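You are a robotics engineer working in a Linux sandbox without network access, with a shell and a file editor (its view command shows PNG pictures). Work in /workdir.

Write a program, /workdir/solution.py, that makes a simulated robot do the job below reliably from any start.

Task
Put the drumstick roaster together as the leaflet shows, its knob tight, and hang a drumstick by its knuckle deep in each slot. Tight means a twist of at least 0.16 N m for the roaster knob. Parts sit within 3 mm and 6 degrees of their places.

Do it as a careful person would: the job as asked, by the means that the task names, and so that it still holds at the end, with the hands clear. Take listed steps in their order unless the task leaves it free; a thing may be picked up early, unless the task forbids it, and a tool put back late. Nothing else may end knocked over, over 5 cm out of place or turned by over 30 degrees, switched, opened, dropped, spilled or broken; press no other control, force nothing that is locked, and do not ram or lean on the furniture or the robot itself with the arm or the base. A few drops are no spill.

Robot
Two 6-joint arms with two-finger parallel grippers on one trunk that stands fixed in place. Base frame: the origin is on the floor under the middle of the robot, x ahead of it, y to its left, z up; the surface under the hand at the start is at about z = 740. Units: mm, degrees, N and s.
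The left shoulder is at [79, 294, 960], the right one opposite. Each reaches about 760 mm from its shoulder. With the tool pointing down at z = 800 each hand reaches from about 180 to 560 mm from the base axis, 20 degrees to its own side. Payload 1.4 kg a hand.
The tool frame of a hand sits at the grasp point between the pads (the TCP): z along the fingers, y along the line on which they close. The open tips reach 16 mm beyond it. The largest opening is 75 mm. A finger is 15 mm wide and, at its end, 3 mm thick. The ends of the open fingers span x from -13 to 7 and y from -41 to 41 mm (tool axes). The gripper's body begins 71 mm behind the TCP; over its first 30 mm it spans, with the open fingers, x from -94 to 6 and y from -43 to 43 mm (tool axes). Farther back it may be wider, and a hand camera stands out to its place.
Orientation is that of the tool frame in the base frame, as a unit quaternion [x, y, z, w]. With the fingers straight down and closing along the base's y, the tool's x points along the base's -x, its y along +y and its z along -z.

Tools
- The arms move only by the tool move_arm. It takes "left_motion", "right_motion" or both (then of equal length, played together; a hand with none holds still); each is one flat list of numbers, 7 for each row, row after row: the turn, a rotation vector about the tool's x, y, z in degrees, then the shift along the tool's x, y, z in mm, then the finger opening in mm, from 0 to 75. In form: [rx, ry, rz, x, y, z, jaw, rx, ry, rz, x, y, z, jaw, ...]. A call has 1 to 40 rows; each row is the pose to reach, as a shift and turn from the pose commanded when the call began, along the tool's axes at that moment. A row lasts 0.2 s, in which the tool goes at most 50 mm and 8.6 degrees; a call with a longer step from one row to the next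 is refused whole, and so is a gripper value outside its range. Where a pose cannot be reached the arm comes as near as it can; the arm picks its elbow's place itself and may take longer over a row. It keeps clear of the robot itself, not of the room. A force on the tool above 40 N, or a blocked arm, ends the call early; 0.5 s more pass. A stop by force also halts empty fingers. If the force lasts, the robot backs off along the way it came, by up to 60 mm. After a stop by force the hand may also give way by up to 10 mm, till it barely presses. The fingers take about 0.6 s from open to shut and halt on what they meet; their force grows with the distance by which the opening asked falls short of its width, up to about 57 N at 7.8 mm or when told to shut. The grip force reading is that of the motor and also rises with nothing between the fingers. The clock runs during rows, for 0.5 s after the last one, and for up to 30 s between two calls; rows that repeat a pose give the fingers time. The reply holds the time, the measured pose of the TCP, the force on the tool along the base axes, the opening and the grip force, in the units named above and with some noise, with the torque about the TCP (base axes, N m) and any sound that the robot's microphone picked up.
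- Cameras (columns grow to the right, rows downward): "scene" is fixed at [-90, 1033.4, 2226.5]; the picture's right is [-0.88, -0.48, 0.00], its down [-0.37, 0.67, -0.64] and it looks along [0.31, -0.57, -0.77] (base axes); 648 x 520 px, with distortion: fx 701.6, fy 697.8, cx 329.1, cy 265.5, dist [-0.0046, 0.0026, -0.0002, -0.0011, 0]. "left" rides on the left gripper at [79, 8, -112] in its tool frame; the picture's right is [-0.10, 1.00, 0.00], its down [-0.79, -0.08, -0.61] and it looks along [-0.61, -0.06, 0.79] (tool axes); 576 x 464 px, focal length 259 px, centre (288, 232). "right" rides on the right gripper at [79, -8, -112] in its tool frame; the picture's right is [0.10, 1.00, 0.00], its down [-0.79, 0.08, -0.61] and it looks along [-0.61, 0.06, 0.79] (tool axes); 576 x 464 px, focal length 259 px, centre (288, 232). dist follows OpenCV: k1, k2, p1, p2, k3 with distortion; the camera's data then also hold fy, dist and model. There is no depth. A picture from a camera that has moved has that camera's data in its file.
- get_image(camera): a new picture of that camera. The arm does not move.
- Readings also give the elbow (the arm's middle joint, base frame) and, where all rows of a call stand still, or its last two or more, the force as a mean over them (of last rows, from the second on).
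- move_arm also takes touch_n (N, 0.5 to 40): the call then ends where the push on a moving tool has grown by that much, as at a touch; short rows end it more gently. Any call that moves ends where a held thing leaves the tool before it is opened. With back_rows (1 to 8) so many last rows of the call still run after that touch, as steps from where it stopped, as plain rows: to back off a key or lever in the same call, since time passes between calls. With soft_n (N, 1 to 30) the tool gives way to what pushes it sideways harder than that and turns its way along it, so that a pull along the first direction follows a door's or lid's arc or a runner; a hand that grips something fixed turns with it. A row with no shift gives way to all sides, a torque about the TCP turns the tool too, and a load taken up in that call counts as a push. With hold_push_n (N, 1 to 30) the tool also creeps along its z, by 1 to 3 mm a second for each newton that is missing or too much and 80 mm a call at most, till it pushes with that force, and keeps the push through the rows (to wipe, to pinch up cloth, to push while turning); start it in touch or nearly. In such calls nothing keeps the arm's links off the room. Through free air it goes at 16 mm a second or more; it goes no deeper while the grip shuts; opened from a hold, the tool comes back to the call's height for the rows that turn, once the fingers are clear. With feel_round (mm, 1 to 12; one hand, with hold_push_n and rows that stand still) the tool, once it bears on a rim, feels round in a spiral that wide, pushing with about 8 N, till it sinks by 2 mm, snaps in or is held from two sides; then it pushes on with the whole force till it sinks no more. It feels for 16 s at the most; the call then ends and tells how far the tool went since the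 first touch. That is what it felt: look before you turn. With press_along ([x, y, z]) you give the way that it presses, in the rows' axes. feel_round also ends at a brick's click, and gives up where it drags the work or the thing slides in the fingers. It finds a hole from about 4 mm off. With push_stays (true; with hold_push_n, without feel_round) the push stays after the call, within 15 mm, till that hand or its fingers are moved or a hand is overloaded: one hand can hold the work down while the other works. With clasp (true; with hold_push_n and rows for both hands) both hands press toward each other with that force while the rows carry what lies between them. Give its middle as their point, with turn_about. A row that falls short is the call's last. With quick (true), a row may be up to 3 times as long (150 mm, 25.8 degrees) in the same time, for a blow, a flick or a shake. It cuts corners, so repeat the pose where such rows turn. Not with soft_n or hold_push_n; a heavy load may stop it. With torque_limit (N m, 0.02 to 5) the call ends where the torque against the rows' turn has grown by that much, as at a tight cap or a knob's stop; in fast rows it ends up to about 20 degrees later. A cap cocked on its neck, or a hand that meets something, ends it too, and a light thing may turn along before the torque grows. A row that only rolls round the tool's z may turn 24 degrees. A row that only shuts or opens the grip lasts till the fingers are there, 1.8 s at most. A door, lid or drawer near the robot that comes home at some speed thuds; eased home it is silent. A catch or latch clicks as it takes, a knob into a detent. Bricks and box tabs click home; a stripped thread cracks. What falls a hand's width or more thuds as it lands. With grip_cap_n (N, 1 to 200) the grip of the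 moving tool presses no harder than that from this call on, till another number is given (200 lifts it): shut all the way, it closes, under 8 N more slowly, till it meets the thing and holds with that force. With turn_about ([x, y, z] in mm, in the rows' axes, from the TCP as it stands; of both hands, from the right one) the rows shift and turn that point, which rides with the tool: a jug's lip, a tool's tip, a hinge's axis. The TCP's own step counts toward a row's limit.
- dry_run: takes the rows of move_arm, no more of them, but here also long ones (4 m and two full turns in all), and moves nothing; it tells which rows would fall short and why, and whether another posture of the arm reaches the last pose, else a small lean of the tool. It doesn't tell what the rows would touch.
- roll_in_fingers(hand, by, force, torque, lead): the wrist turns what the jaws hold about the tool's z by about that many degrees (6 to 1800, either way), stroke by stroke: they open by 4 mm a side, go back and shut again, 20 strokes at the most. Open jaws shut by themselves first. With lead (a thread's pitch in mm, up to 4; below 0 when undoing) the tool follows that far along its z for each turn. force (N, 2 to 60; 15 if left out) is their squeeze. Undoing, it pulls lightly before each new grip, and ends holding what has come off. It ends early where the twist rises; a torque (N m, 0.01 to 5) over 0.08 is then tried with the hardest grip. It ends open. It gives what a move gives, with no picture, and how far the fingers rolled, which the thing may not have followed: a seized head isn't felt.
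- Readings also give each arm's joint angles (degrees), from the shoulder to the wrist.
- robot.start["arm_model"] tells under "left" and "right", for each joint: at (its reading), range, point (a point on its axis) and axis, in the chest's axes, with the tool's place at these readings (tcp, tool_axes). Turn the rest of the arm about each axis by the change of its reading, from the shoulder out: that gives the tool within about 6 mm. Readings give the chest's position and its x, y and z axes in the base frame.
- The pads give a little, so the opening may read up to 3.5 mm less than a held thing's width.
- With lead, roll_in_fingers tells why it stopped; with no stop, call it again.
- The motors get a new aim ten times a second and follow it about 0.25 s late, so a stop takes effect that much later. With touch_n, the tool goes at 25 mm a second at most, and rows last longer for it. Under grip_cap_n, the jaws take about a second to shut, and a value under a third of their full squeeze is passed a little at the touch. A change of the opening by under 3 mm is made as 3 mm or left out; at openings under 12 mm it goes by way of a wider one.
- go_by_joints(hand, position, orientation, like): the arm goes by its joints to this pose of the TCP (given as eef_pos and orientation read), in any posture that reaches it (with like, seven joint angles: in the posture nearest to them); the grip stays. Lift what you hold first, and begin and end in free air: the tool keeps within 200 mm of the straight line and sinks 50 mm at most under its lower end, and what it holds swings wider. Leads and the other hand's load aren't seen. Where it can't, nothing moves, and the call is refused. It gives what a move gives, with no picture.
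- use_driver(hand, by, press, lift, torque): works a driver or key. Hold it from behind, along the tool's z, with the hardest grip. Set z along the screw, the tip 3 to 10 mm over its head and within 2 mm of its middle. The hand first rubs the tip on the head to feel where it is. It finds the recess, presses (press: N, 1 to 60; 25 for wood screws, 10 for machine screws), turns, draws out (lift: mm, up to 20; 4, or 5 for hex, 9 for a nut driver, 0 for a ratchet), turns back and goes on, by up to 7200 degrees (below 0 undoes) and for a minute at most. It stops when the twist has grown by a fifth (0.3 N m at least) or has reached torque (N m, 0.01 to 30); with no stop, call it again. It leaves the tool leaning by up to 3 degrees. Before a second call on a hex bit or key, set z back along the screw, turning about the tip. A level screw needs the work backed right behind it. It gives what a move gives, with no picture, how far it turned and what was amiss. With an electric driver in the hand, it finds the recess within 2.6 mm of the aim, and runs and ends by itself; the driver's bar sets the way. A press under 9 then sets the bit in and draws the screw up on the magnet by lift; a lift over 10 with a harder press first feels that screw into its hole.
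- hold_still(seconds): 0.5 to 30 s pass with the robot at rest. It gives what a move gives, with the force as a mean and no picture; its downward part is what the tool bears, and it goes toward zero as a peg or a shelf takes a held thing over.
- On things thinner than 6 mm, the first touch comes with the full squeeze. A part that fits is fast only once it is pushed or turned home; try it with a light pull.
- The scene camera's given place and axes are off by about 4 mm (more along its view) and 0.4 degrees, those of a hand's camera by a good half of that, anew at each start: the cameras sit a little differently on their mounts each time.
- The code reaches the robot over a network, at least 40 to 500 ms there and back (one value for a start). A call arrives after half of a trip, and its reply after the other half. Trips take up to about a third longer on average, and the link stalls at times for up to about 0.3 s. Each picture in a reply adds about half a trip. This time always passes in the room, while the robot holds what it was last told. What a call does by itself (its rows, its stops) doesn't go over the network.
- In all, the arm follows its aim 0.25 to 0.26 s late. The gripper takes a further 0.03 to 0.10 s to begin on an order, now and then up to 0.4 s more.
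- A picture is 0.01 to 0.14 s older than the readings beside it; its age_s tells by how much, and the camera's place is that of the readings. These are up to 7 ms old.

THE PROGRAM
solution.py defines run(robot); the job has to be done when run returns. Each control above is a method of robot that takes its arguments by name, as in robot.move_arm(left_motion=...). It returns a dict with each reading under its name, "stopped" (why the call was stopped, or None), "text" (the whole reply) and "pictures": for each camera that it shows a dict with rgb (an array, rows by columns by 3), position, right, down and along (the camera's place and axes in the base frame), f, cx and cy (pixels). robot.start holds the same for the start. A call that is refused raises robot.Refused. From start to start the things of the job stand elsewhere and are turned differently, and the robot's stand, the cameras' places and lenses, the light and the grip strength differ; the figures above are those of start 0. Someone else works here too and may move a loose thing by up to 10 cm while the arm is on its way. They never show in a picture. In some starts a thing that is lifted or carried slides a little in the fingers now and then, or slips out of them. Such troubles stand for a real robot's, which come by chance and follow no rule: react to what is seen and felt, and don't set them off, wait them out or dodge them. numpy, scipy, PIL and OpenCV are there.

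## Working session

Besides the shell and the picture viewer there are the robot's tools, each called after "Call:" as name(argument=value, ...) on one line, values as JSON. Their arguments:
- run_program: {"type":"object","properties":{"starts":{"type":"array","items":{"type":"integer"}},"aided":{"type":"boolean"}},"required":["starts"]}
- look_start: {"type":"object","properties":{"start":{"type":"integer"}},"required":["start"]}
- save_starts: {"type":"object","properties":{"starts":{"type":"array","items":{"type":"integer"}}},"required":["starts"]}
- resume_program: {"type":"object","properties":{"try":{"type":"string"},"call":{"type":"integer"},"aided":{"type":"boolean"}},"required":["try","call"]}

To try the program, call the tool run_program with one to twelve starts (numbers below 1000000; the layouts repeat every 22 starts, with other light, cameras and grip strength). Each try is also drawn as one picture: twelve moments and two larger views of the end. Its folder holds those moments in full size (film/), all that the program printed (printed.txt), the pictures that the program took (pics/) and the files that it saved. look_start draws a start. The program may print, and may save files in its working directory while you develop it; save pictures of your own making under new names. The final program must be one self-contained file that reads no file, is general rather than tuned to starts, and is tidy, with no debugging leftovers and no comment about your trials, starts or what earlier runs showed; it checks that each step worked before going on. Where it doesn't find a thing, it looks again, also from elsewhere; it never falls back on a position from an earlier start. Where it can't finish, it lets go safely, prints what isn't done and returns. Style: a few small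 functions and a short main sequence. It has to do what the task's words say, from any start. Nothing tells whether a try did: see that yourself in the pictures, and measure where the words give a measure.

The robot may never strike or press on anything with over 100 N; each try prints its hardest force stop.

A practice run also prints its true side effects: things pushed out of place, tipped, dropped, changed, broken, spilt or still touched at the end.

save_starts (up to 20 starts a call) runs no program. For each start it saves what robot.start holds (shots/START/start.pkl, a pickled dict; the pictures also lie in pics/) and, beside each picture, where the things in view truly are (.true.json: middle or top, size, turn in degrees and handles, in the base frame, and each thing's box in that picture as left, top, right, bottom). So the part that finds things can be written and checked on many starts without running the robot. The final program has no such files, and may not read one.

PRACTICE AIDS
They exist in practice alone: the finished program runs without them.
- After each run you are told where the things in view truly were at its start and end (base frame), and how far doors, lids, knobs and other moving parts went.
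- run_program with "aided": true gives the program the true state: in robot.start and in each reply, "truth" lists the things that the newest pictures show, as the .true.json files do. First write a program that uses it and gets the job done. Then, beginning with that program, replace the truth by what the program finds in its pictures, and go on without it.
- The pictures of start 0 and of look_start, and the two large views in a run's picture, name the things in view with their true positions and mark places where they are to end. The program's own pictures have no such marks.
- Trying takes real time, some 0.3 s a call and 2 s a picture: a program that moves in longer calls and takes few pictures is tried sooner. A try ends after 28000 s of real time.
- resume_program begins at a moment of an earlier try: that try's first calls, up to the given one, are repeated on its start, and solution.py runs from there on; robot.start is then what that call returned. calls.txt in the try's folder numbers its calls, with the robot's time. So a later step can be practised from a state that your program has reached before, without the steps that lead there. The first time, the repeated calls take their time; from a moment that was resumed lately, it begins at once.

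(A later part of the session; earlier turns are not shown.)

```bash
cd /workdir && cat src/i_find.py
```

```text
# ---------------------------------------------------------------- finding things

def template(shape, sector):
    """Some points and directions of the edges that show from a sector round the shape."""
    if sector not in shape.templates:
        body, eye = Body(shape, np.eye(4)), shape.middle + aim(*np.multiply(sector, 15))[:, 2] * (350 + shape.reach)
        points, directions = body.edges(eye, max(3, shape.reach / 15))
        seen = np.flatnonzero(in_sight(points, eye, [body]))
        seen = seen[np.linspace(0, len(seen) - 1, min(len(seen), 64)).astype(int)]
        shape.templates[sector] = points[seen], directions[seen]
    return shape.templates[sector]


def match_template(shape, rest, spots, view):
    """For the shape, resting so, at each spot: the summed edge strength and the share of it in view."""
    middles = spots + apply(rest, shape.middle)
    toward = unit(view.eye - middles) @ rest[:3, :3]
    sectors = np.c_[np.arccos(-toward[:, 2]) / RAD, heading(toward.T)] / 15
    sectors[:, 1] *= np.isin(sectors[:, 0].round(), (0, 12), invert=True)
    sectors, sums = sectors.round().astype(int) @ (100, 1) + 50, np.zeros((len(spots), 2))
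    live = view.inside(view.project(middles), -shape.reach / 3) & (norm(view.eye - middles, axis=1) < 620 + shape.reach)
    for sector in np.unique(sectors[live]):
        rows = np.flatnonzero(live & (sectors == sector))
        points, directions = template(shape, (sector // 100, sector % 100 - 50))
        points, directions = apply(rest, points), directions @ rest[:3, :3].T
        along = unit((view.slopes(points + spots[rows].mean(0)) @ directions[..., None])[..., 0])
        doubled = np.c_[along[:, 1] ** 2 - along[:, 0] ** 2, -2 * along[:, 0] * along[:, 1]]
        local = np.float32((spots[rows] - view.eye) @ view.pose[:3, :3])[:, None] + np.float32(points @ view.pose[:3, :3])
        found = lookup(view.field, local[..., :2] * (view.focal / np.maximum(local[..., 2:], 1)) + np.float32(view.centre))
        sums[rows] = np.c_[found[..., :2].reshape(len(rows), -1) @ np.float32(doubled).ravel(), found[..., 2].sum(1)] / len(points)
    return sums * (400 / np.maximum(norm(view.eye - middles, axis=1), 300))[:, None] ** 2


def best_views(views, body, count=5):
    shown = [v for v in views if lookup(v.field, v.project(apply(body.pose, body.shape.skin)))[:, 2].mean() > 0.5]
    return sorted(shown, key=lambda v: norm(v.eye - body.middle))[:count]


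def best_of(bodies):
    return max(bodies, key=lambda body: body.support)


def own_spread(body, aside, up, lean, twist):
    """The spread of a pose that may be off sideways and in height, and turned across and about the body's axis."""
    about_middle = np.block([[np.eye(3), cross_matrix(body.middle - body.place) * RAD], [np.zeros((3, 3)), np.eye(3)]])
    return about_middle @ block_diag(np.diag([aside, aside, up]), body.pose[:3, :3] * (lean, lean, twist))


def fit(body, views, scenery, spread, scales=(1,)):
    """Fit a body to the pictures, near the pose that it has.

    `spread` tells how far that may be off; it is widened by the scales till the body is borne out well."""
    spread, best = own_spread(body, *spread), Body(body.shape, body.pose)
    for scale in scales if views else ():
        guess = Body(body.shape, body.pose)
        search(guess, views, scenery, scale * spread)
        search(guess, views, scenery, scale * spread / 3)
        refine([guess], views, scenery, [(body.pose, scale * spread)])
        guess.support -= 0.015 * (scale - 1)
        best = best_of([best, guess])
        if best.support > 0.55:
            break
    body.pose, body.support = best.pose, best.support
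    return body


def evidence(body, views, scenery):
    """The length of the body's edges that the pictures bear out, less that of those that they don't."""
    traces = [Trace(view, body, scenery, 3) for view in views]
    return sum(((t.support() - 0.38) / np.exp(-cdist(t.pixels, t.pixels) ** 2 / 8).sum(1)).sum() for t in traces)


def right_way_round(body, views, scenery):
    """Turn the body end over end if the pictures speak clearly for that."""
    waist = body.shape.skin[norm(body.shape.skin[:, :2], axis=1) > 0.95 * body.shape.radius, 2].mean()
    turned = fit(Body(body.shape, body.pose @ pose(2 * waist * UP, turn((180, 0, 0)))), views, scenery, (2, 2, 2, 1), (1, 2.5))
    kept = evidence(body, views, scenery)
    if evidence(turned, views, scenery) > kept + 0.1 * abs(kept) + 3:
        body.pose, body.support = turned.pose, turned.support


def right_turn(body, views, scenery, angles):
    """Turn the body about its axis by that one of these angles which the pictures bear out best."""
    body.pose = max(body.pose @ pose(axes=spin(angles)), key=lambda where: evidence(Body(body.shape, where), views, scenery))
    fit(body, views, scenery, (1.5, 1, 0.3, 2))


def borne_out(body, least):
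    """Less is asked for the cup, whose wall mirrors the table, and for a lying post, which may have rolled."""
    vague = body.shape is CUP or body.shape is POST and tilt(body.pose) > 45
    return body.support > least * (0.75 if vague and least < 0.45 else 1)


def check(body, least=0.42):
    if not borne_out(body, least):
        raise Trouble(f"the {body.shape.name} isn't where it should be")


def locate(cell, body, views, spread, beside=(), least=0.42, others=()):
    """Fit a body near the pose that it has, else farther off or near one of the other poses, and check that it is there."""
    scenery, found = cell.scenery(body) + list(beside), Body(body.shape, body.pose)
    for where, scale, doubt in [(body.pose, scale, 0) for scale in (1, 2.5, 5)] + [(where, 1.3, 0.04) for where in others]:
        guess = fit(Body(body.shape, where), views, scenery, spread, (scale,))
        off_axis = [norm(apply(inverse(guess.pose) @ arm.tool, PAD * UP)[:2]) for arm in cell.arms if arm.held is body]
        guess.support -= doubt + 0.012 * max(sum(off_axis) - 5, 0)
        found = best_of([found, guess])
        if found.support > 0.55:
            break
    log('locate', body.shape.name, found.support, difference(body.pose, found.pose)); snap('locate', views, [found], cell, but=[body]); tell(found)
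    check(found, least)
    body.pose, body.support = found.pose, found.support


def standing(period=1, step=1, height=0):
    return pose(UP * height, spin(np.arange(0, period, step)))


def lying(foot, top, length, step, period=360):
    """Poses of a thing on its side, with its axis this high at its foot and its top."""
    axes = aim(90 + np.arcsin((top - foot) / length) / RAD, np.arange(0, period, step), 180)
    return pose(UP * foot - axes[:, :, 2] * (length / 2, length / 2, 0), axes)


def overturned(shape):
    return standing(height=shape.height) @ pose(axes=turn((180, 0, 0)))


# How each thing usually rests, and how else it may.
RESTS = {PAN: [standing(180, 20)],
         WHEEL: [standing(90, 5, 12), standing(90, 5)],
         DRUMSTICK: [lying(29, 14, 122, 10), lying(22, 36, 122, 10), lying(55, 14, 122, 10), lying(60, 55, 122, 10)],
         TRAY: [standing(180, 3)],
         LEAFLET: [standing(360, 4)[np.r_[-8:9]]],
         HOLDER: [standing(90, 8)],
         KNOB: [standing(), overturned(KNOB), lying(18.6, 18.6, 26, 15)],
         TUBE: [standing(), lying(15.5, 15.5, 70, 8, 180)],
         CUP: [standing(), overturned(CUP), lying(28, 28, 32, 12)],
         LID: [standing(), overturned(LID), lying(22, 7.5, 21, 12)],
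         POST: [np.vstack([standing(90, 18), standing(90, 18, 8)]), lying(18, 7, 181, 4)]}
# The order in which things are looked for; those of one group may be taken for each other.
GROUPS = [PAN], [WHEEL], [DRUMSTICK], [TRAY], [LEAFLET], [HOLDER], [KNOB, TUBE, CUP, LID, POST]


class Scan:
    """Pictures of the whole table, with maps of where things stand out from it."""
    LOW, SIZE, STEP = np.array([180, -880]), (250, 510), 3

    def __init__(self, views):
        self.views, self.maps = views, {}
        self.cells = np.indices(self.SIZE).reshape(2, -1).T
        self.spots = np.c_[self.LOW + self.STEP * self.cells, np.full(len(self.cells), TABLE)]
        bare = cv2.morphologyEx(np.uint8(self.share(0, 5) > 0.55), cv2.MORPH_OPEN, np.ones((9, 9))) > 0
        self.top = Outline(cv2.boxPoints(cv2.minAreaRect(np.float32(self.spots[bare.ravel(), :2]))))

    def share(self, height, channel):
        """For each spot, at this height: the share of the views in which that channel of the field is set."""
        key = 4 * round(height / 4), channel
        if key not in self.maps:
            free, marked = sum(lookup(v.field, v.project(self.spots + UP * key[0]))[:, [2, channel]] for v in self.views).T
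            self.maps[key] = np.where(free > 0.5, marked / np.maximum(free, 0.5), np.nan).reshape(self.SIZE)
        return self.maps[key]

    def clear_of(self, bodies):
        """A map of the spots that these bodies don't cover."""
        clear = np.ones(self.SIZE, np.uint8)
        for body in bodies:
            cells = (apply(body.pose, body.shape.skin)[:, :2] - self.LOW) / self.STEP
            hull = cv2.convexHull(np.int32(cells[:, ::-1]))
            cv2.polylines(cv2.fillConvexPoly(clear, hull, 0), [hull], True, 0, 3)
        return clear > 0

    def around(self, point, radius):
        return (norm((self.spots - point)[:, :2], axis=1) < radius).reshape(self.SIZE)

    def at(self, image, points):
        cells = ((points[..., :2] - self.LOW) / self.STEP).round().astype(int)
        return image[tuple(np.clip(cells, 0, np.subtract(self.SIZE, 1)).T)].T

    def candidates(self, shape, rests, area, count):
        """The poses in the area at which the shape best matches the pictures, each well apart from the others."""
        stride, found = 1 if shape.small and shape is not DRUMSTICK else 2, []
        spots = self.spots[(self.cells % stride == 0).all(1) & area.ravel() & (self.top.distance(self.spots[:, :2]) < 0)]
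        shares = {DRUMSTICK: (0.15, 0.35, 0.55), LEAFLET: (0.05,)}.get(shape, (0.15, 0.5, 0.95))
        for rest in rests:
            busy = spots
            for point in apply(rest, np.outer(shares, UP * shape.height)):
                busy = busy[self.at(area & (self.share(point[2], 4 if shape is DRUMSTICK else 3) > 0.55), busy + point)]
            strength, shown = sum(match_template(shape, rest, busy, v) for v in self.views).T
            scores = strength / (shown + 0.2)
            found += [(scores[k], moved(rest, busy[k])) for k in np.argsort(-scores)[:150]]
        poses, middles = [], np.zeros((0, 6))
        for _, where in sorted(found, key=lambda f: -f[0]):
            ends = apply(where, [(0, 0, 0), UP * shape.height]).ravel()
            if len(poses) < count and np.all(norm(middles - ends, axis=1) > 0.3 * shape.reach + 6):
                poses.append(where)
                middles = np.vstack([middles, ends])
        return poses

    def find(self, shape, rests, area, known, count):
        """Bodies of this shape, fitted to the pictures."""
        rolls = (0, 30, 60) if shape is POST and tilt(rests[0]) > 5 else (0,)
        return [self.refit(Body(shape, where @ pose(axes=spin(roll))), known)
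                for where in self.candidates(shape, rests, area, count) for roll in rolls]

    def refit(self, body, known):
        """Fit the body to the pictures; it counts against a small one if it floats, or lies within another."""
        shape, views, scenery = body.shape, best_views(self.views, body), [b for b in known if b is not body]
        lean = 3 if tilt(body.pose) % 175 > 5 or shape is DRUMSTICK else 2 if shape is WHEEL else 0.4
        fit(body, views, scenery, (4, 5 if shape is PAN else 2.5, lean, 2 if shape in (TRAY, LEAFLET, WHEEL) else 7), (1, 1.8))
        if shape in (CUP, LID, KNOB) and body.support > 0.38:
            right_way_round(body, views, scenery)
        if shape in (PAN, WHEEL) and body.support > 0.25:
            right_turn(body, views, scenery, np.arange(-90, 90, 5) if shape is PAN else (0, 45))
        if shape.small:
            body.support -= 0.01 * max(abs(gaps_to(scenery, apply(body.pose, shape.skin), 0)) - 6, 0)
        return body


STATIONS = np.array([(48, 300, 250, 8, 0, 0), (42, 380, 260, 32, -35, 0), (22, 250, 270, 0, 0, -30), (12, 370, 250, 30, 30, 10),
                     (-8, 270, 250, 4, 0, 30), (-12, 380, 270, 36, -25, -15), (-38, 300, 250, 6, 0, -15),
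                     (-42, 400, 250, 30, 30, 10), (-48, 420, 280, 40, -10, 25)])
UNSEEN = Body(Shape("unseen", 1000, 190, block((230, -900, 0), (900, 900, 185))), pose(TABLE * UP))


def survey(cell):
    """Pictures of the whole table from well above it, each time from somewhat different places."""
    known, views, swing = cell.things, [], (0, 6, -6)[cell.surveys % 3]
    cell.surveys += 1
    for arm in cell.arms:
        cell.go(arm, parked(arm))
    cell.things = known + [UNSEEN]
    try:
        for arm in cell.arms:
            for where in STATIONS[2 if arm is cell.left else 0:]:
                cell.go(arm, station(arm, where[0] + swing, *where[1:]))
                views.append(arm.look())
            cell.go(arm, parked(arm))
    finally:
        cell.things = known
    return views


def guesses(cell, scan, shape, stage):
    """Where a thing may be: at stage 0 as it usually rests, at 1 resting otherwise, at 2 on top of other things."""
    covers = [b for b in cell.things if (b.shape.small if stage == 2 else b.shape is not {DRUMSTICK: TRAY, POST: HOLDER}.get(shape))]
    area, found = scan.clear_of(covers), []
    if shape is TRAY and cell.all(DRUMSTICK) and stage == 0:
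        area = scan.around(np.median([body.middle for body in cell.all(DRUMSTICK)], axis=0), 60)
    for rests in (RESTS[shape][:1], RESTS[shape][1:], RESTS[shape])[stage]:
        for height in (3, 15) if stage == 2 and shape.small else (0,):
            found += scan.find(shape, moved(rests, height * UP), area, cell.things, 2 * cell.missing(shape) + 1 + 2 * shape.small)
    return found


def take_stock(cell, scan, groups, doubtful=()):
    """Look in the scan for those of these things that aren't known; the guesses that are borne out best are taken."""
    for shapes in groups:
        found = [body for body in doubtful if body.shape in shapes]
        for stage, least in enumerate((0.56, 0.5, 0.42) if shapes[0].radius < 100 else (0.45, 0.45, 0.42)):
            found += [body for shape in shapes if cell.missing(shape) for body in guesses(cell, scan, shape, stage)]
            for body in sorted(found, key=lambda body: -body.support):
                if cell.missing(body.shape) and borne_out(body, least) and not any(coincide(body, other) for other in cell.things):
                    cell.things.append(body)


def coincide(body, other):
    return body.shape.small and other.shape.small and norm(body.middle - other.middle) < max(body.shape.radius, other.shape.radius)


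def level_frame(cell, views):
    """Shift and tilt the arms' frame so that the things found stand on the table's top."""
    feet = np.array([b.place for b in cell.things if b.shape in (PAN, HOLDER, TRAY, CUP, LID, TUBE, KNOB) and tilt(b.pose) < 5])
    if not len(feet):
        raise Trouble("nothing is to be seen on the table")
    middle = feet.mean(0)
    terms, heights, weights = np.c_[feet[:, :2] - middle[:2], np.ones(len(feet))], feet[:, 2] - TABLE, np.ones(len(feet))
    for _ in range(5):
        plane = np.linalg.solve(terms.T * weights @ terms + np.diag([100 ** 2, 100 ** 2, 0]), terms.T * weights @ heights)
        weights = 1 / (1 + (heights - terms @ plane) ** 2)
    change = pose(middle - UP * plane[2], turn(np.array([-plane[1], plane[0], 0]) / RAD)) @ pose(-middle)
    for body in cell.things:
        body.pose = change @ body.pose
    for arm in cell.arms:
        arm.chain.frame = change @ arm.chain.frame
    for view in views:
        view.from_readings()


def get_bearings(cell):
    """Calibrate the arms and find the things on the table."""
    views = survey(cell)
    for arm in cell.arms:
        calibrate_mount([view for view in views if view.chain is arm.chain])
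    calibrate(views)
    for groups in (GROUPS[:1], GROUPS[:-1], GROUPS):
        take_stock(cell, Scan(views), groups)
        level_frame(cell, views)
    cell.scan, cell.built = Scan(views), cell.all(PAN)
    cell.things += [Body(REST, pose((*wheel.place[:2], TABLE))) for wheel in cell.all(WHEEL) if wheel.place[2] > TABLE + 5]
    log('FOUND', *[f"{b.shape.name[-4:]} {b.support:.2f}" for b in cell.things])
```

```bash
cd /workdir && cat src/j_grip.py src/k_handle.py src/l_build.py
```

```text
# ---------------------------------------------------------------- choosing grips

# For each part: in how many ways round it may be gripped, its width there, and the heights at which to grip it.
GRIPS = {PAN: (1, 5, ()), POST: (4, 14.7, (65, 85, 105, 125, 145)), CUP: (24, 56, (16, 21)), LID: (24, 34, (18.5, 20.5)),
         TUBE: (24, 31, (35, 52)), WHEEL: (4, 31.7, (14, 16.5)), KNOB: (24, 37.2, (14,)),
         DRUMSTICK: (72, 44, (35,))}
PAD = 8      # how far beyond the TCP a part touches the pads
BACK = 60    # how far back the hand comes from
DROPS = (0, 10, 20, 30, 40, 50)    # how far above its place a part may be let go of, if the hand gets no lower


def ajar(shape):
    """The opening with which the fingers pass round a part."""
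    return min(GRIPS[shape][1] + {LID: 16, PAN: 16, POST: 19, DRUMSTICK: 12}.get(shape, 22), OPEN)


@functools.cache
def grips(shape):
    """Poses of the tool in the part's frame, by kind of grip and by the way round."""
    ways, _, heights = GRIPS[shape]
    pitches = np.arange(-172.5, 181, 7.5)
    if shape is DRUMSTICK:
        pitches = pitches[abs(abs(pitches) - 97.5) < 16]
    axes = aim(pitches[:, None], np.arange(ways) * 360 / ways)
    pads = PAD + 3.5 * (shape is POST) * (abs(pitches) > 50)[:, None, None]
    tools = np.vstack([pose(UP * height - pads * axes[..., 2], axes) for height in heights])
    return tools[[fits_round(shape, tool) for tool in tools[:, 0]]]


def fits_round(shape, grip):
    balls = hand_balls(GRIPS[shape][1] + 4)
    gaps = shape.distance(apply(grip, balls[:, :3])) - balls[:, 3]
    return gaps.min() > 1.2 and gaps[balls[:, 3] > 0].min() > 4


def grip_costs(cell, arm, body, tools, rise):
    """What speaks against each pose of the tool, for a hand that leaves it both backward and upward."""
    stops = arm.chain.solve(np.stack([tools, tools @ pose(-BACK * UP), moved(tools, rise * UP)]))
    joints, costs = joint_room(stops - arm.chain.errors[:6]).min(0), np.full(tools.shape[:-2], np.inf)
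    good = (joints > 3) & (tools[..., 2, 2] < 0.1)
    if good.any():
        gaps = cell.room(arm, stops[:2, good].reshape(-1, 6), ajar(body.shape), [body]).reshape(2, -1).min(0)
        stretch = np.exp((-stops[..., good, 2].min(0) - 60) / 8)
        lean = 1 + tools[good][:, 2, 2] + 0.5 * (stops[0, good, 5] / 90) ** 2
        costs[good] = np.where(gaps > 3, 8 / joints[good] + 8 / np.maximum(gaps, 3) + stretch + lean, np.inf)
    return costs


def best_grips(cell, body, where, rise=30, drops=(0,), skews=(0,), rolls=(0,)):
    """For each arm and kind of grip on the body at this pose: the least cost, and the tool's pose for it.

    The tool may also be higher by one of the drops, askew by one of the skews, and farther round by one of the rolls."""
    shape, pads, variants = body.shape, grips(body.shape) @ pose(PAD * UP), list(itertools.product(drops, skews, rolls))
    tools = [moved(where @ pose(axes=spin(roll)) @ pads, drop * UP, skew * UP) for drop, skew, roll in variants]
    tools, (drop, skew, roll) = np.concatenate(tools, 1) @ pose(-PAD * UP), np.repeat(variants, GRIPS[shape][0], axis=0).T
    costs = np.array([grip_costs(cell, arm, body, tools, (rise - drop)[:, None]) for arm in cell.arms])
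    costs += drop / 40 + abs(skew) / 5 + abs(roll) / 30
    lever = norm((pads[:, 0, :3, 3] - shape.middle) @ where[:2, :3].T, axis=1)
    return costs.min(2) + shape.mass * lever / 8, tools[np.arange(len(tools)), costs.argmin(2)]


def best_way(cell, arm, goals, rise, drops=(0,)):
    """The pose, as good as a goal or right above one, to which the arm can best bring what it holds."""
    ways = GRIPS[arm.held.shape][0]
    poses = (goals[..., None, :, :] @ pose(axes=spin(np.arange(ways) * 360 / ways))).reshape(-1, 4, 4)
    poses, drop = np.array([moved(poses, drop * UP) for drop in drops]), np.array(drops)[:, None]
    costs = grip_costs(cell, arm, arm.held, poses @ inverse(arm.hold), (rise - drop)[..., None]) + drop / 40
    if costs.min() == np.inf:
        raise Trouble(f"the {arm.held.shape.name} can't be brought to its place as it is held")
    return poses.reshape(-1, 4, 4)[costs.argmin()]


def stopovers(cell, body, aslant=False, count=100, tries=2500):
    """Poses in which the body could be put down within easy reach of each arm, so as to be gripped anew."""
    rests = {WHEEL: standing(), DRUMSTICK: RESTS[DRUMSTICK][0], POST: lying(18, 7, 181, 360)}
    rests, top, found = rests.get(body.shape, [poses[0] for poses in RESTS[body.shape]]), cell.scan.top, []
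    if aslant:
        rests = lying(9, 9 + 0.7 * body.shape.height, body.shape.height, 360)
    for arm in cell.arms:
        spots = arm.chain.base * (1, 1, 0) + TABLE * UP + level(DICE.uniform(-65, 65, tries)) * DICE.uniform(270, 530, (tries, 1))
        poses = pose(spots, spin(DICE.uniform(0, 360, tries))) @ DICE.choice(rests, tries)
        skins = apply(poses, body.shape.skin[::3])
        inside = -top.distance(skins[..., :2].reshape(-1, 2)).reshape(tries, -1).max(1)
        room = np.minimum(gaps_to(cell.scenery(body), skins, 0, 30, table=False), inside - 25)
        found += [poses[k] for k in np.argsort(-room)[:count] if room[k] >= 12]
    if not found:
        raise Trouble(f"there is no room to put the {body.shape.name} down")
    return np.array(found)


def plan(cell, body, there):
    """The arm and the tool's pose for gripping the body, and a stopover if that grip won't do for the goal.

    `there` holds what each arm and kind of grip cost at the goal."""
    leeway = dict(skews=range(-30, 31, 15), rolls=range(-30, 46, 15)) if body.shape is POST and tilt(body.pose) > 45 else {}
    here, tools = best_grips(cell, body, body.pose, **leeway)
    costs, stopover = here + there, None
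    if costs.min() > 10:
        poses = stopovers(cell, body)
        stops = np.array([best_grips(cell, body, where)[0] for where in poses])
        onward = (stops + there).min((1, 2))
        onward = np.minimum(onward, (stops + (stops + onward[:, None, None]).min(0)).min((1, 2)) + 3)
        ways = here + stops + onward[:, None, None] + 3
        if ways.min() < costs.min():
            best = ways.min((1, 2)).argmin()
            costs, stopover = ways[best], poses[best]
    if costs.min() == np.inf:
        raise Trouble(f"no grip will do for the {body.shape.name}")
    side, kind = np.unravel_index(costs.argmin(), costs.shape)
    log('PLAN', body.shape.name, cell.arms[side].side, costs.min(), 'tool z', tools[side, kind, :3, 2], 'at', body.middle, None if stopover is None else stopover[:3, 2:].T)
    return cell.arms[side], tools[side, kind], stopover


# ---------------------------------------------------------------- looking closely, picking up, putting down

GENTLE = 18   # the grip's force on meat
SLIPS = [(slid, 0) for slid in range(6, 50, 7)] + [(slid, sign * swung) for swung in range(12, 91, 13) for sign in (1, -1) for slid in (0, 8)]


def viewpoint(cell, arm, point, across=(0, 0, 0), others=(), least=190, count=2000):
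    """A pose of the tool from which the camera sees the point from nearby, and across the direction given."""
    axes = aim(DICE.uniform(0, 80, count), heading(point - arm.chain.base) + DICE.uniform(-80, 80, count), DICE.uniform(-25, 25, count))
    rays = unit(np.c_[DICE.uniform(-0.3, 0.3, count), DICE.uniform(-0.55, -0.15, count), np.ones(count)])
    seen = apply(arm.chain.mount, rays * DICE.uniform(least, least + 240, (count, 1)))
    tools = np.vstack([[arm.tool], pose(point - (axes @ seen[..., None])[..., 0], axes)])
    angles, cameras = arm.chain.solve(tools), tools @ arm.chain.mount
    rays, sight = unit(apply(inverse(cameras), point[None])[:, 0]), cameras[:, :3, 3] - point
    costs = norm(sight, axis=1) / 150 + 3 / np.maximum(joint_room(angles), 0.01) + abs(unit(sight)[:, 2] - 0.45)
    costs += 2 * abs(unit(sight[:, :2]) @ unit(np.array(across[:2]))) + 10 * (rays @ unit(np.array([0, -0.35, 1])) < 0.93)
    costs[0] += 10 * (norm(sight[0]) < 0.8 * least) - 0.6
    for first in range(0, (costs < 10).sum(), 100):
        some = np.argsort(costs)[:(costs < 10).sum()][first:first + 100]
        for index in some[np.minimum(cell.apart(arm, angles[some], others), cell.clearance(arm, angles[some])) > 25]:
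            if in_sight(point[None] + 25 * unit(sight[index]), point + sight[index], cell.things + [cell.other(arm).hand])[0]:
                return tools[index]
    return None


def watch(cell, arm, point, *args, **options):
    """Bring the arm's camera to where it sees the point; the other arm makes way if it is free to."""
    tool, other = viewpoint(cell, arm, point, *args, **options), cell.other(arm)
    if tool is None and not other.held:
        cell.go(other, parked(other))
        tool = viewpoint(cell, arm, point, *args, **options)
    if tool is None:
        raise Trouble(f"the {arm.side} camera can't get a view")
    if norm(difference(arm.tool, tool)) > 1:
        cell.go(arm, tool)


@contextlib.contextmanager
def way_back(arm):
    """If the steps within fail, the arm goes back to where it began them."""
    start = arm.tool
    try:
        yield
    except Trouble:
        with contextlib.suppress(Trouble):
            arm.slide(start)
        raise


def slips(arm):
    """Poses that the held thing has if it has slid down between the fingers, or swung about them."""
    if not arm.held:
        return []
    closing, pad = arm.tool[:3, 1], apply(arm.tool, PAD * UP)
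    return [moved(about(pad, turn(swung * closing)) @ arm.held.pose, slid * (closing * closing[2] - UP))
            for slid, swung in SLIPS if not swung or arm.held.shape in (POST, DRUMSTICK)]


def feel_hold(cell, arm):
    """Find out from the hand's camera how the held thing sits in the fingers."""
    view = arm.look()
    view.spread = VIEW_SPREAD / 20
    locate(cell, arm.held, [view], (2, 2.5, 2, 5 if arm.held.shape is POST else 2), others=slips(arm))
    arm.hold = inverse(arm.tool) @ arm.held.pose


def take_hold(cell, arm, body, tool, force, width):
    """Look at the body from afar and from near by, and grip it where it has this width."""
    grip, loose = inverse(body.pose) @ tool, 0.5 if tilt(body.pose) < 3 and body.shape is not DRUMSTICK else 2
    spread = 3, 1.5, loose, 2 if GRIPS[body.shape][0] < 24 and tilt(body.pose) < 45 else 0.1
    arm.grip(OPEN)
    watch(cell, arm, apply(tool, PAD * UP))
    views = [arm.look()]
    locate(cell, body, views, spread, least=0.3)
    cell.go(arm, body.pose @ grip @ pose(-BACK * UP))
    views.append(arm.look())
    views[0].spread, views[1].spread = 2 * VIEW_SPREAD, VIEW_SPREAD / 20
    locate(cell, body, views, spread)
    arm.grip(min(ajar(body.shape), width + 22))
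    with way_back(arm):
        arm.settle(body.pose @ grip @ pose(-30 * UP), within=(2, 3))
        close_on(arm, body, body.pose @ grip, force, width)


def close_on(arm, body, tool, force, width):
    """Move in the last bit and shut the fingers on the body, which has this width there."""
    arm.settle(tool, size=2.4, within=(2, 2), tries=2)
    opening = arm.opening
    arm.grip(0, force)
    log('gripped', arm.width, _R.last[arm.side + '_gripper_force'], difference(tool, arm.tool))
    if not width - 4.5 < arm.width < width + (8 if body.shape is POST else 2.5):
        arm.grip(opening)
        raise Trouble(f"the fingers didn't close well on the {body.shape.name}")
    closing, pad, axis = tool[:3, 1], apply(tool, PAD * UP), body.pose[:3, 2]
    if body.shape is POST:    # it has rolled onto its faces, or else is caught across its corners
        body.pose = body.pose @ pose(axes=spin(wrap(heading(closing @ body.pose[:3, :3]) - 45 * (arm.width > 18), 90)))
    squared = turn(unit(np.cross(closing, axis)) * np.arcsin(axis @ closing) / RAD)
    centred = closing * (difference(tool, arm.tool)[:3] @ closing)
    arm.held, arm.hold = body, inverse(arm.tool) @ moved(about(pad, squared) @ body.pose, centred)


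def fetch(cell, body, there, rise=40):
    """Pick the body up with a grip that will do for its goal; gives the arm that holds it."""
    arm, tool, stopover = plan(cell, body, there)
    take_hold(cell, arm, body, tool, GENTLE if body.shape is DRUMSTICK else 200, GRIPS[body.shape][1])
    arm.load = body.shape.mass
    arm.slide(moved(arm.tool, rise * UP), pace=8)
    if body.shape is not DRUMSTICK:
        feel_hold(cell, arm)
    if stopover is not None:
        put_down(cell, arm, stopover)
        raise Trouble(f"the {body.shape.name} had to be put down, to be gripped anew")
    return arm


def release(arm, shiver=2):
    """Let the held thing's weight off the arm, open the hand and draw it back."""
    here, arm.load, arm.droop = arm.angles, 0, DROOP
    arm.shiver([here] * 4, shiver * np.array([1, 1, 0.75, 0]))
    arm.held = None
    arm.grip(min(arm.width + 17, OPEN))
    arm.slide(arm.tool @ pose(-BACK * UP))


def put_down(cell, arm, poses, drops=(0,)):
    """Put the held thing down in the handiest of these poses."""
    if arm.held.shape is POST:    # it may lie any way round
        poses = moved(poses, 2 * UP)[..., None, :, :] @ pose(axes=spin(np.arange(0, 90, 22.5)))
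    goal = best_way(cell, arm, poses, 55, drops)
    cell.go(arm, moved(goal, 45 * UP) @ inverse(arm.hold))
    with contextlib.suppress(Trouble):
        feel_hold(cell, arm)
    with contextlib.suppress(Trouble):
        arm.slide(goal @ inverse(arm.hold), pace=5, touch_n=15)
    log('put down', difference(goal, arm.held.pose))
    release(arm)


def let_go(cell, arm):
    """Free the hand; what it still holds is put down on a free spot."""
    arm.note(arm.robot.hold_still(seconds=1))
    log('let go', arm.side, arm.width, arm.opening, arm.held and arm.held.shape.name)
    if arm.held and arm.width < 5:
        cell.things, arm.held = cell.scenery(arm.held), None
    if arm.held and arm.held is not cell.other(arm).held:
        by_its_top = arm.held.shape in (POST, DRUMSTICK) and arm.hold[2, 2] < -0.5
        put_down(cell, arm, stopovers(cell, arm.held, aslant=by_its_top, count=25), DROPS)
    elif arm.opening == 0:
        release(arm)


# ---------------------------------------------------------------- putting the roaster together

# For each part: the part that it goes in or on, and its height in that one's frame when it
# is over it, when it enters, and when it is home.
SEATS = {POST: (PAN, 36, 35, 7.5), CUP: (POST, 181, 164, 32), LID: (POST, 181, 164, 58),
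         TUBE: (POST, 181, 164, 79.2), WHEEL: (POST, 181, 164, 149.3), KNOB: (WHEEL, 31.7, 31.7, 25.3)}


def look_with_both(cell, arm, bodies, spreads):
    """Fit these bodies to a picture from each hand; the other arm's camera is the fixed one."""
    views, other = [arm.look(), cell.other(arm).look()], cell.other(arm)
    scenery, priors = cell.scenery(*bodies) + [arm.hand, other.hand], [(b.pose, s) for b, s in zip(bodies, spreads)]
    views[0].spread, views[1].spread = 3 * VIEW_SPREAD, VIEW_SPREAD / 10
    for body, spread in zip(bodies, spreads):
        search(body, views, scenery + bodies, spread)
    refine(bodies, views, scenery, priors)
    log('both', [(b.shape.name[-5:], round(float(b.support), 2)) for b in bodies], *[difference(p[0], b.pose) for p, b in zip(priors, bodies)], 'view', difference(views[0].pose, views[0].fitted)[:3])
    snap('both', views, bodies, cell, None, 80); tell(*bodies)
    if arm.held:
        arm.hold = inverse(arm.tool) @ arm.held.pose


def base_spread(base):
    return np.diag([1.5, 1.5, 1, 0.2, 0.2, 1] if base.shape is PAN else [1.5, 1.5, 1, 0.5, 0.5, 2])


def work_down(arm, start, end, radius):
    """Lower the tool with a shiver, circling ever wider, so that what it holds finds its way."""
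    count = int(norm(difference(start, end)[:3]) / 1.2) + 1
    shares = np.linspace(0, 1, count)
    tools = moved(between(start, end, shares), level(40 * np.arange(count)) * radius * shares[:, None])
    arm.shiver(arm.solve(np.vstack([tools, [end] * 3])), np.r_[np.full(count, 2.2), 1.7, 1.2, 0])


def seated(part, base):
    where = inverse(base.pose) @ part.pose
    return norm(where[:2, 3]) < 6 and abs(where[2, 3] - SEATS[part.shape][3]) < 4 and tilt(where) < 5


def fit_part(cell, shape):
    """Bring a part to its seat."""
    below, over, enters, home = SEATS[shape]
    part, base = cell.the(shape), cell.the(below)
    goal, rise, drops = base.pose @ pose(home * UP), over + 20 - home, DROPS if shape in (CUP, LID, TUBE) else (0,)
    now = apply(inverse(base.pose), part.place)
    arm = fetch(cell, part, best_grips(cell, part, goal, rise, drops)[0], over + 20 - now[2] if norm(now[:2]) < 8 else 40)
    seat = inverse(base.pose) @ best_way(cell, arm, goal, rise, drops)

    def tool_at(height):
        return base.pose @ pose(height * UP, seat[:3, :3]) @ inverse(arm.hold)

    mouth, hover, low = apply(base.pose, enters * UP), tool_at(over + 20), tool_at(seat[2, 3])
    cell.go(arm, moved(hover, unit((arm.chain.base - mouth) * (1, 1, 0)) * (shape.radius + 15)))
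    stops = arm.solve(np.array([hover, low, low @ pose(-BACK * UP)]))
    watch(cell, cell.other(arm), mouth, arm.chain.camera(hover)[:3, 3] - mouth, stops)
    feel_hold(cell, arm)
    look_with_both(cell, arm, [part, base], [own_spread(part, 1.5, 1.5, 1, 1), base_spread(base)])
    arm.settle(tool_at(over + 14), within=(2, 3))
    with way_back(arm):
        thread_on(cell, arm, base, tool_at)
        arm.slide(tool_at(seat[2, 3] - 2), pace=8)
        log('down', seat[2, 3] - home, difference(tool_at(seat[2, 3]), arm.tool))
    release(arm)
    part.pose = base.pose @ pose(home * UP, seat[:3, :3])
    look_with_both(cell, arm, [part, base], [own_spread(part, 1, 4, 1.5, 2), base_spread(base)])
    log('SEAT', difference(base.pose @ pose(home * UP, seat[:3, :3]), part.pose))
    check(part)
    if not seated(part, base):
        raise Trouble(f"the {shape.name} isn't home")
    cell.built.append(part)
    checkpoint(cell, 'done ' + shape.name)


def thread_on(cell, arm, base, tool_at):
    """Line the held part up with the one below, and lower it till it has entered."""
    part, (_, over, enters, home) = arm.held, SEATS[arm.held.shape]
    inside = max(enters - 14, home - 3)
    for attempt in range(5):
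        look_with_both(cell, arm, [part, base], [own_spread(part, 1, 1, 1, 1), base_spread(base) / 2])
        check(part)
        check(base, 0.3)
        arm.settle(tool_at(enters + 8))
        work_down(arm, tool_at(enters + 8), tool_at(inside), 2 + attempt)
        log('entered', difference(tool_at(inside), arm.tool))
        if difference(tool_at(inside), arm.tool)[2] < 6.5:
            return
        arm.settle(tool_at(over + 14), within=(2, 3))
    raise Trouble(f"the {part.shape.name} won't go on")
```

```bash
cd /workdir && cat src/m_knob.py src/n_hang.py
```

```text
# ---------------------------------------------------------------- drawing the pan near, tightening the knob

HANDY = 370    # the distance from a shoulder at which the arm gets all round the wheel


def rim_grips(pan):
    """Poses of the tool for pinching the pan's rim, clear of its handles, and the heading of each."""
    around = np.array([a for a in range(0, 360, 5) if abs(wrap(a, 180)) > 24])
    around, pitch, roll = np.array(list(itertools.product(around + heading(pan.pose[:, 0]), (20, 28), (90, -90)))).T
    axes = aim(pitch, around + 180, roll)
    return pose(pan.place + 101.3 * level(around) + 16.5 * UP - PAD * axes[..., 2], axes), around


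def plan_draw(cell, arm, pan):
    """A grip on the rim and a straight pull that bring the pan nearer to the arm, or None."""
    def miss(places):
        return np.maximum(norm((places - arm.chain.base)[..., :2], axis=-1) - HANDY, 0)

    shifts = np.arange(0, 240, 10)[:, None] * level(np.arange(0, 360, 5))[:, None]
    rim = apply(pan.pose, PAN.skin[norm(PAN.skin[:, :2], axis=1) > 101][::3])
    gaps = gaps_to(cell.scenery(*cell.built), rim + shifts[:, :, None], 0, table=False)
    inside = -cell.scan.top.distance((pan.place + shifts)[..., :2].reshape(-1, 2)).reshape(gaps.shape)
    free = (gaps >= min(15, gaps[0, 0] - 2)) & (inside > 110)
    shifts = shifts[np.logical_and.accumulate(free, axis=1)]
    gains = miss(pan.place) - miss(pan.place + shifts) - 0.1 * norm(shifts, axis=1)
    tools, around = rim_grips(pan)
    for shift in shifts[np.argsort(-gains)][:min((gains > 20).sum(), 100)]:
        askew = abs(wrap(around - heading(shift)))
        ends = np.stack([tools, moved(tools, shift)])[:, askew < 20]
        angles = arm.chain.solve(np.concatenate([ends, ends @ pose(-BACK * UP)]))
        joints = joint_room(angles - arm.chain.errors[:6]).min(0)
        if len(joints) and joints.max() > 4:
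            best = (np.minimum(joints, 12) - askew[askew < 20] / 2 - 99 * (joints <= 4)).argmax()
            if cell.room(arm, angles[:, best], ajar(PAN), cell.built).min() > 0:
                return ends[0, best], shift
    return None


def carry_along(parts, change):
    for part in parts:
        part.pose = change @ part.pose


def find_top(cell, views, spread=(2, 1.5, 1, 4), beside=(), least=0.42):
    """Find the wheel, or the post before the wheel is on, and with it the other parts; both have some play in the pan."""
    top, held = [part for part in cell.built if part.shape in (POST, WHEEL)][-1], [arm.held for arm in cell.arms]
    before, (pan, *riders) = top.pose, [b for b in [*cell.built, *hanging(cell).values()] if b not in (top, *held)]
    locate(cell, top, views, spread, beside, least, before @ pose(axes=spin([5, -5, 10, -10])))
    carry_along(riders, top.pose @ inverse(before))
    pan.pose = moved(pan.pose, top.place - before[:3, 3])


def sight_roaster(cell, arm):
    """Find the roaster again, near where it is thought to be."""
    pan, before = cell.the(PAN), cell.the(PAN).pose
    for camera in (arm, cell.other(arm)):
        watch(cell, camera, cell.the(WHEEL).place, least=280)
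    views = [arm.look(), cell.other(arm).look()]
    locate(cell, pan, views, (6, 1.5, 0.3, 5))
    carry_along(cell.built[1:], pan.pose @ inverse(before))
    find_top(cell, views)


def draw_pan(cell, arm):
    """Pull the roaster over the table by its rim till the arm gets all round it."""
    pan = cell.the(PAN)
    for _ in range(3):
        way = plan_draw(cell, arm, pan)
        if way is None:
            break
        tool, shift = way
        log('DRAW', shift, 'D', norm((pan.place - arm.chain.base)[:2]), norm((pan.place + shift - arm.chain.base)[:2]))
        take_hold(cell, arm, pan, tool, 200, GRIPS[PAN][1])
        arm.held, start = None, arm.tool
        try:
            arm.slide(moved(start, shift), pace=10)
        finally:
            carry_along(cell.built, pose(difference(start, arm.tool)[:3] * (1, 1, 0)))
        log('drawn', difference(moved(start, shift), arm.tool), arm.force, arm.width)
        arm.settle(arm.tool, tries=1)
        release(arm)
        sight_roaster(cell, arm)
    checkpoint(cell, 'drawn')


def stroke_poses(cell, arm, wheel):
    """Poses of the tool, ten degrees apart, along the longest clockwise stroke that the arm can make about the knob."""
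    middle = apply(wheel.pose, 34 * UP)
    axes = aim(np.arange(0, 50, 5)[:, None], heading(middle - arm.chain.base) + np.arange(90, -91, -10))
    tools = pose(middle - PAD * axes[..., 2], axes)
    low, high = joint_room(arm.chain.solve(np.stack([tools, tools @ pose(-40 * UP)])) - arm.chain.errors[:6])
    good = (low > 10) & (high.max(1, keepdims=True) > 10)
    best = (good.sum(1) - 0.7 * np.arange(len(good))).argmax()
    if good[best].sum() < 5:
        raise Trouble("the knob is out of reach")
    return tools[best, good[best]]


def stroke(arm, tools, force, torque, pace, back=0):
    """Grip the knob and turn it through these poses; tells whether the twist grew by `torque` on the way.

    If so, the knob is turned `back`, and takes the post along to the middle of its play."""
    arm.settle(tools[0], size=2.4, within=(1.5, 2), tries=2)
    arm.grip(0, force)
    if abs(arm.width - GRIPS[KNOB][1]) > 3.5:
        raise Trouble("the fingers didn't close well on the knob")
    try:
        arm.slide(*tools[1:], pace=pace, torque_limit=torque)
        stopped = False
    except Trouble as stop:
        if "torque" not in str(stop):
            raise
        stopped = True
    if stopped and back:
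        arm.slide(about(apply(arm.tool, PAD * UP), spin(back)) @ arm.tool, pace=4)
    reached = np.argmin([norm(difference(tool, arm.tool)[3:]) for tool in tools])
    log('stroke', force, arm.width, _R.last[arm.side + '_gripper_force'], arm.torque, 'at', reached, stopped)
    arm.grip(50)
    arm.slide(*tools[reached::-1], pace=30)
    return stopped


def knob_is_down(cell, arm):
    knob, wheel = cell.the(KNOB), cell.the(WHEEL)
    knob.pose = wheel.pose @ pose(21.5 * UP)
    look_with_both(cell, arm, [knob, wheel], [own_spread(knob, 1, 3, 1, 1), base_spread(wheel)])
    log('knob height', apply(inverse(wheel.pose), knob.place))
    check(knob)
    return apply(inverse(wheel.pose), knob.place)[2] < 21.5


def tighten(cell, arm):
    """Screw the knob down till the twist rises, and then turn it tight with a firm grip."""
    wheel = cell.the(WHEEL)
    tools = stroke_poses(cell, arm, wheel)
    above = tools @ pose(-40 * UP)
    above = above[joint_room(arm.chain.solve(above) - arm.chain.errors[:6]).argmax()]
    arm.grip(50)
    cell.go(arm, above)
    watch(cell, cell.other(arm), cell.the(KNOB).middle, (0, 0, 0), arm.solve(tools[::3]))
    knob_is_down(cell, arm)
    tools = stroke_poses(cell, arm, wheel)
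    arm.slide(above @ pose(40 * UP), *tools[len(tools) // 2::-1], pace=20)
    for _ in range(300 // (len(tools) - 1)):
        if stroke(arm, tools, 18, 0.14, 30) and knob_is_down(cell, arm) and stroke(arm, tools[:5], 25, 0.3, 8, back=5):
            cell.tight = True
            break
    arm.slide(*tools[:len(tools) // 2], above, pace=20)
    if not cell.tight:
        raise Trouble("the knob doesn't get tight")
    sight_roaster(cell, arm)
    checkpoint(cell, 'tight')


# ---------------------------------------------------------------- hanging the drumsticks

KNUCKLE, KNUCKLE_WIDTH = 111, 23.5   # where the knuckle is on a drumstick
NECK = 102.8                         # where a hanging drumstick meets the wheel's top
DEEP, MOUTH, OUTSIDE = 66.5, 81, 104 # how far from the post it is at the end of a slot, at its mouth, and before it
FIRM = 25                            # the grip's force on a knuckle
RAISED = 5.5                         # how much higher than it will hang it is slid in


def knuckle_grip(lean):
    """The tool's pose in the frame of a drumstick that it holds by the knuckle."""
    return pose(KNUCKLE * UP, aim(lean, 0)) @ pose((2, 0, -PAD))


def in_slot(wheel, slot, radius=DEEP, raised=0, turned=0):
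    return wheel.pose @ pose(np.multiply.outer(radius, level(360 / SLOTS * slot)) + np.multiply.outer(4 - NECK + raised, UP), spin(turned))


def hanging_costs(cell, arm, slot, grips):
    """What speaks against sliding a drumstick into the slot, by each of these grips and each way round."""
    wheel, turns = cell.the(WHEEL), np.arange(0, 360, 10)
    outer, inner = (in_slot(wheel, slot, radius, RAISED, turns) @ grips[:, None] for radius in (OUTSIDE + 15, DEEP))
    stops = arm.chain.solve(np.stack([outer, inner, inner @ pose(-BACK * UP), moved(outer, 15 * UP)]))
    joints, costs = joint_room(stops - arm.chain.errors[:6]).min(0), np.full(outer.shape[:2], np.inf)
    good = joints > 6
    if good.any():
        gaps = cell.room(arm, stops[:3, good].reshape(-1, 6), 40, [wheel, *cell.all(DRUMSTICK)]).reshape(3, -1).min(0)
        lean = 1 + inner[good][:, 2, 2] + 0.5 * (stops[1, good, 5] / 60) ** 2
        costs[good] = np.where(gaps > 5, 12 / joints[good] + 8 / np.maximum(gaps, 5) + lean, np.inf)
    return costs, turns


def gap_between(arm, angles, other, other_angles):
    (centres, radii), (balls, widths) = arm.balls(angles, 56), other.balls(other_angles, 56)
    return (norm(centres[:, :, None] - balls[:, None], axis=-1) - radii[:, None] - widths).min()


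def meeting(cell, giver, taker, grip, count=1500):
    """Poses of both tools in which one hand can take the drumstick from the other by this grip."""
    for freedom in (40, 70, 90, 90, 90):
        places = DICE.uniform((300, -200, TABLE + 120), (520, 200, TABLE + 240 + freedom), (count, 3))
        pitches, yaws, rolls = DICE.uniform(-freedom, freedom, (3, count))
        taking = pose(places, aim(15 + freedom / 2 + 0.6 * pitches, heading((places - taker.chain.base).T) + yaws, rolls))[:, None]
        sticks = taking @ inverse(grip) @ pose(axes=spin(np.arange(0, 360, 15)))
        giving, taking = np.broadcast_arrays(sticks @ inverse(giver.hold), taking)
        giving, taking, sticks = (poses.reshape(-1, 4, 4) for poses in (giving, taking, sticks))
        stops = [arm.chain.solve(np.stack([tools, tools @ pose(-BACK * UP)], 1)) for arm, tools in ((giver, giving), (taker, taking))]
        joints = np.minimum(joint_room(stops[0]), joint_room(stops[1])).min(1)
        costs = 15 / np.maximum(joints - 6, 0.01) + (sticks[:, 2, 3] - TABLE) / 100 + 2 * (1 - sticks[:, 2, 2])
        costs += np.maximum(cell.scan.top.distance(sticks[:, :2, 3]) + 130, 0) / 40
        for k in np.argsort(costs)[:min((costs < 2 + freedom / 10).sum(), 400)]:
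            if (min(cell.room(arm, angles[k], OPEN, [giver.held]).min() for arm, angles in zip((giver, taker), stops)) > 25
                    and gap_between(giver, stops[0][k, :1], taker, stops[1][k]) > 42 - 0.3 * freedom
                    and gaps_to(cell.scenery(giver.held), apply(sticks[k], DRUMSTICK.skin), 0) > 30):
                log('meeting', freedom, costs[k], joints[k], taking[k, :3, 3], stops[0][k, 0].round(), stops[1][k, 0].round(), 'tilt', tilt(sticks[k]))
                return giving[k], taking[k]
    raise Trouble("the hands find no place to meet")


def hand_over(cell, giver, taker, grip):
    """Pass a drumstick that is held by its meat to the other hand, which takes it by the knuckle."""
    stick = giver.held
    taker.grip(OPEN)
    for _ in range(3):
        giving, taking = meeting(cell, giver, taker, grip)
        turned = inverse(giving @ giver.hold) @ taking
        cell.go(giver, giving)
        cell.go(taker, taking @ pose(-BACK * UP))
        views = [taker.look()]
        locate(cell, stick, views, (3, 3, 3, 0.1), [giver.hand], others=slips(giver))
        giver.hold = inverse(giver.tool) @ stick.pose
        if norm(difference(taking, stick.pose @ turned)) < 22:
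            break
    taker.grip(55)
    with way_back(taker):
        taker.settle(stick.pose @ turned @ pose(-12 * UP), within=(2, 3))
        views.append(taker.look())
        views[1].spread = VIEW_SPREAD / 20
        locate(cell, stick, views, (2.5, 2.5, 2.5, 0.1), [giver.hand])
        giver.hold = inverse(giver.tool) @ stick.pose
        close_on(taker, stick, stick.pose @ turned, FIRM, KNUCKLE_WIDTH)
    taker.load = DRUMSTICK.mass
    release(giver)


def watch_slot(cell, arm, slot, tool):
    """Bring the other arm's camera to where it sees the slot's mouth, and leaves room for this pose of the arm's tool."""
    neck = apply(in_slot(cell.the(WHEEL), slot, OUTSIDE - 15), NECK * UP)
    stops = arm.solve(np.array([tool, tool @ pose(-BACK * UP)]))
    watch(cell, cell.other(arm), neck, arm.chain.camera(arm.tool)[:3, 3] - neck, stops)


def sight_slot(cell, arm, stick):
    """Find the wheel, as this arm sees it, and with both cameras a drumstick at it."""
    wheel, other = cell.the(WHEEL), cell.other(arm)
    own, beside, hands = arm.look(), other.look(), [arm.hand, other.hand]
    own.spread = beside.spread = VIEW_SPREAD / 5
    find_top(cell, [own], (2, 1.5, 0.5, 3), hands)
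    twin = fit(Body(WHEEL, wheel.pose), [beside], cell.scenery(wheel) + hands, (3, 3, 0.5, 0.5))
    log('twin', twin.support, difference(wheel.pose, twin.pose))
    beside.pose = wheel.pose @ inverse(twin.pose) @ beside.pose
    locate(cell, stick, [own, beside] if twin.support > 0.4 else [own], (2, 2, 2, 0.1), hands, 0.33, slips(arm))
    if arm.held:
        arm.hold = inverse(arm.tool) @ stick.pose


def slide_in(cell, arm, slot):
    """Slide the drumstick that the arm holds by its knuckle to the end of the slot, and leave it there."""
    stick, wheel = arm.held, cell.the(WHEEL)
    costs, turns = hanging_costs(cell, arm, slot, inverse(arm.hold)[None])
    if costs.min() == np.inf:
        raise Trouble("the drumstick can't be brought to its slot as it is held")

    def tool_at(radius, raised):
        return in_slot(wheel, slot, radius, raised, turns[costs.argmin()]) @ inverse(arm.hold)

    cell.go(arm, tool_at(OUTSIDE + 15, RAISED + 10), pace=20)
    watch_slot(cell, arm, slot, tool_at(DEEP, 0))
    with way_back(arm):
        push_in(cell, arm, tool_at)
    askew = wrap(heading(wheel.pose[:, 0]) - heading(cell.the(PAN).pose[:, 0]), 90)
    log('askew', askew)
    if abs(askew) > 3:    # the drumstick takes the wheel back toward the middle of its play
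        carry_along([wheel, *hanging(cell).values()], about(wheel.place, spin(-np.clip(askew, -4, 4))))
    arm.slide(tool_at(DEEP - 3, 0), pace=3)
    release(arm, shiver=0)    # a shiver would shake the other drumsticks
    stick.pose = in_slot(wheel, slot)
    sight_slot(cell, arm, stick)
    log('HUNG', slot, depth(wheel, stick), difference(in_slot(wheel, slot), stick.pose))


def push_in(cell, arm, tool_at):
    """Line the drumstick up with the slot and push it in; the arm and the post give way, so the aim lies beyond the end."""
    stick, wheel = arm.held, cell.the(WHEEL)
    for beyond in range(4, 13, 2):
        if depth(wheel, stick) > MOUTH:
            sight_slot(cell, arm, stick)
            arm.settle(tool_at(OUTSIDE - 4, RAISED))
            log('mouth', difference(tool_at(OUTSIDE - 4, RAISED), arm.tool), 'hold', apply(arm.hold, KNUCKLE * UP))
        radii = np.r_[np.arange(depth(wheel, stick), DEEP - beyond, -1.5), [DEEP - beyond] * 3]
        arm.shiver(arm.solve(tool_at(radii, RAISED)), np.r_[np.full(len(radii) - 3, 2), 1.6, 1.2, 0])
        log('slid', beyond, depth(wheel, stick), neck_place(wheel, stick)[2] - 4)
        sight_slot(cell, arm, stick)
        log('deep', depth(wheel, stick), 'lean', tilt(wheel.pose))
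        if depth(wheel, stick) < DEEP + 3:
            return
        if depth(wheel, stick) > MOUTH:
            arm.slide(tool_at(OUTSIDE + 4, RAISED))
    raise Trouble("a drumstick won't go into its slot")


def neck_place(wheel, stick):
    return apply(inverse(wheel.pose) @ stick.pose, NECK * UP)


def depth(wheel, stick):
    """How far the drumstick's neck is from the post."""
    return norm(neck_place(wheel, stick)[:2])


def hanging(cell, within=WHEEL.radius + 10):
    """The drumsticks that hang on the wheel within this distance of the post, by slot."""
    return {round(heading(neck_place(wheel, stick)) * SLOTS / 360) % SLOTS: stick
            for wheel in cell.all(WHEEL) if wheel in cell.built for stick in cell.all(DRUMSTICK)
            if depth(wheel, stick) < within and abs(neck_place(wheel, stick)[2]) < 20 and tilt(stick.pose) < 30}


def best_slot(cell, arm, slots):
    """The slot that the arm serves next, so as to keep the wheel balanced: its cost, the slot, the grip and the way round."""
    wheel, grips_there, ways = cell.the(WHEEL), knuckle_grip(np.arange(15, 50, 7.5)), level(np.arange(SLOTS) * 360 / SLOTS)

    def rank(slot):
        return norm(ways[[slot, *hanging(cell)]].sum(0)).round(1), -norm(in_slot(wheel, slot)[:3, 3] - arm.chain.base)

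    for slot in sorted(slots, key=rank):
        costs, turns = hanging_costs(cell, arm, slot, grips_there)
        if costs.min() < np.inf:
            return costs.min(), slot, grips_there[costs.min(1).argmin()], turns[costs.min(0).argmin()]
    return np.inf, None, None, None


def hang_one(cell):
    """One hand picks a drumstick up by its meat; the other takes it by the knuckle and hangs it in a free slot."""
    hung = hanging(cell)
    loose = [stick for stick in cell.all(DRUMSTICK) if stick not in hung.values()]
    if not loose:
        raise Trouble("no more drumsticks are to be seen")
    options = {arm: best_slot(cell, cell.other(arm), set(range(SLOTS)) - set(hung)) for arm in cell.arms}
    there = np.array([[2 * options[arm][0]] for arm in cell.arms])
    giver = fetch(cell, min(loose, key=lambda stick: (best_grips(cell, stick, stick.pose)[0] + there).min()), there)
    _, slot, grip, _ = options[giver]
    log('HANG slot', slot, 'lean', np.degrees(np.arccos(-grip[2, 2])))
    hand_over(cell, giver, cell.other(giver), grip)
    slide_in(cell, cell.other(giver), slot)
    checkpoint(cell, 'hung')


def hang_deeper(cell, slot):
    """Take a drumstick that hangs near the mouth of its slot out, and slide it in again."""
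    stick, wheel = hanging(cell)[slot], cell.the(WHEEL)
    arm = min(cell.arms, key=lambda arm: best_slot(cell, arm, [slot])[0])
    _, _, grip, turned = best_slot(cell, arm, [slot])
    if grip is None:
        raise Trouble("a drumstick that hangs too far out is beyond reach")
    stick.pose = stick.pose @ pose(axes=spin(heading(in_slot(wheel, slot, turned=turned)[:3, 0] @ stick.pose[:3, :3])))
    arm.grip(KNUCKLE_WIDTH + 22)
    cell.go(arm, stick.pose @ grip @ pose(-BACK * UP))
    watch_slot(cell, arm, slot, stick.pose @ grip)
    sight_slot(cell, arm, stick)
    with way_back(arm):
        arm.settle(stick.pose @ grip @ pose(-25 * UP), within=(2, 3))
        close_on(arm, stick, stick.pose @ grip, FIRM, KNUCKLE_WIDTH)
    arm.load = DRUMSTICK.mass
    arm.slide(*in_slot(wheel, slot, np.array([depth(wheel, stick), OUTSIDE + 15]), RAISED, turned) @ inverse(arm.hold), pace=4)
    slide_in(cell, arm, slot)
```

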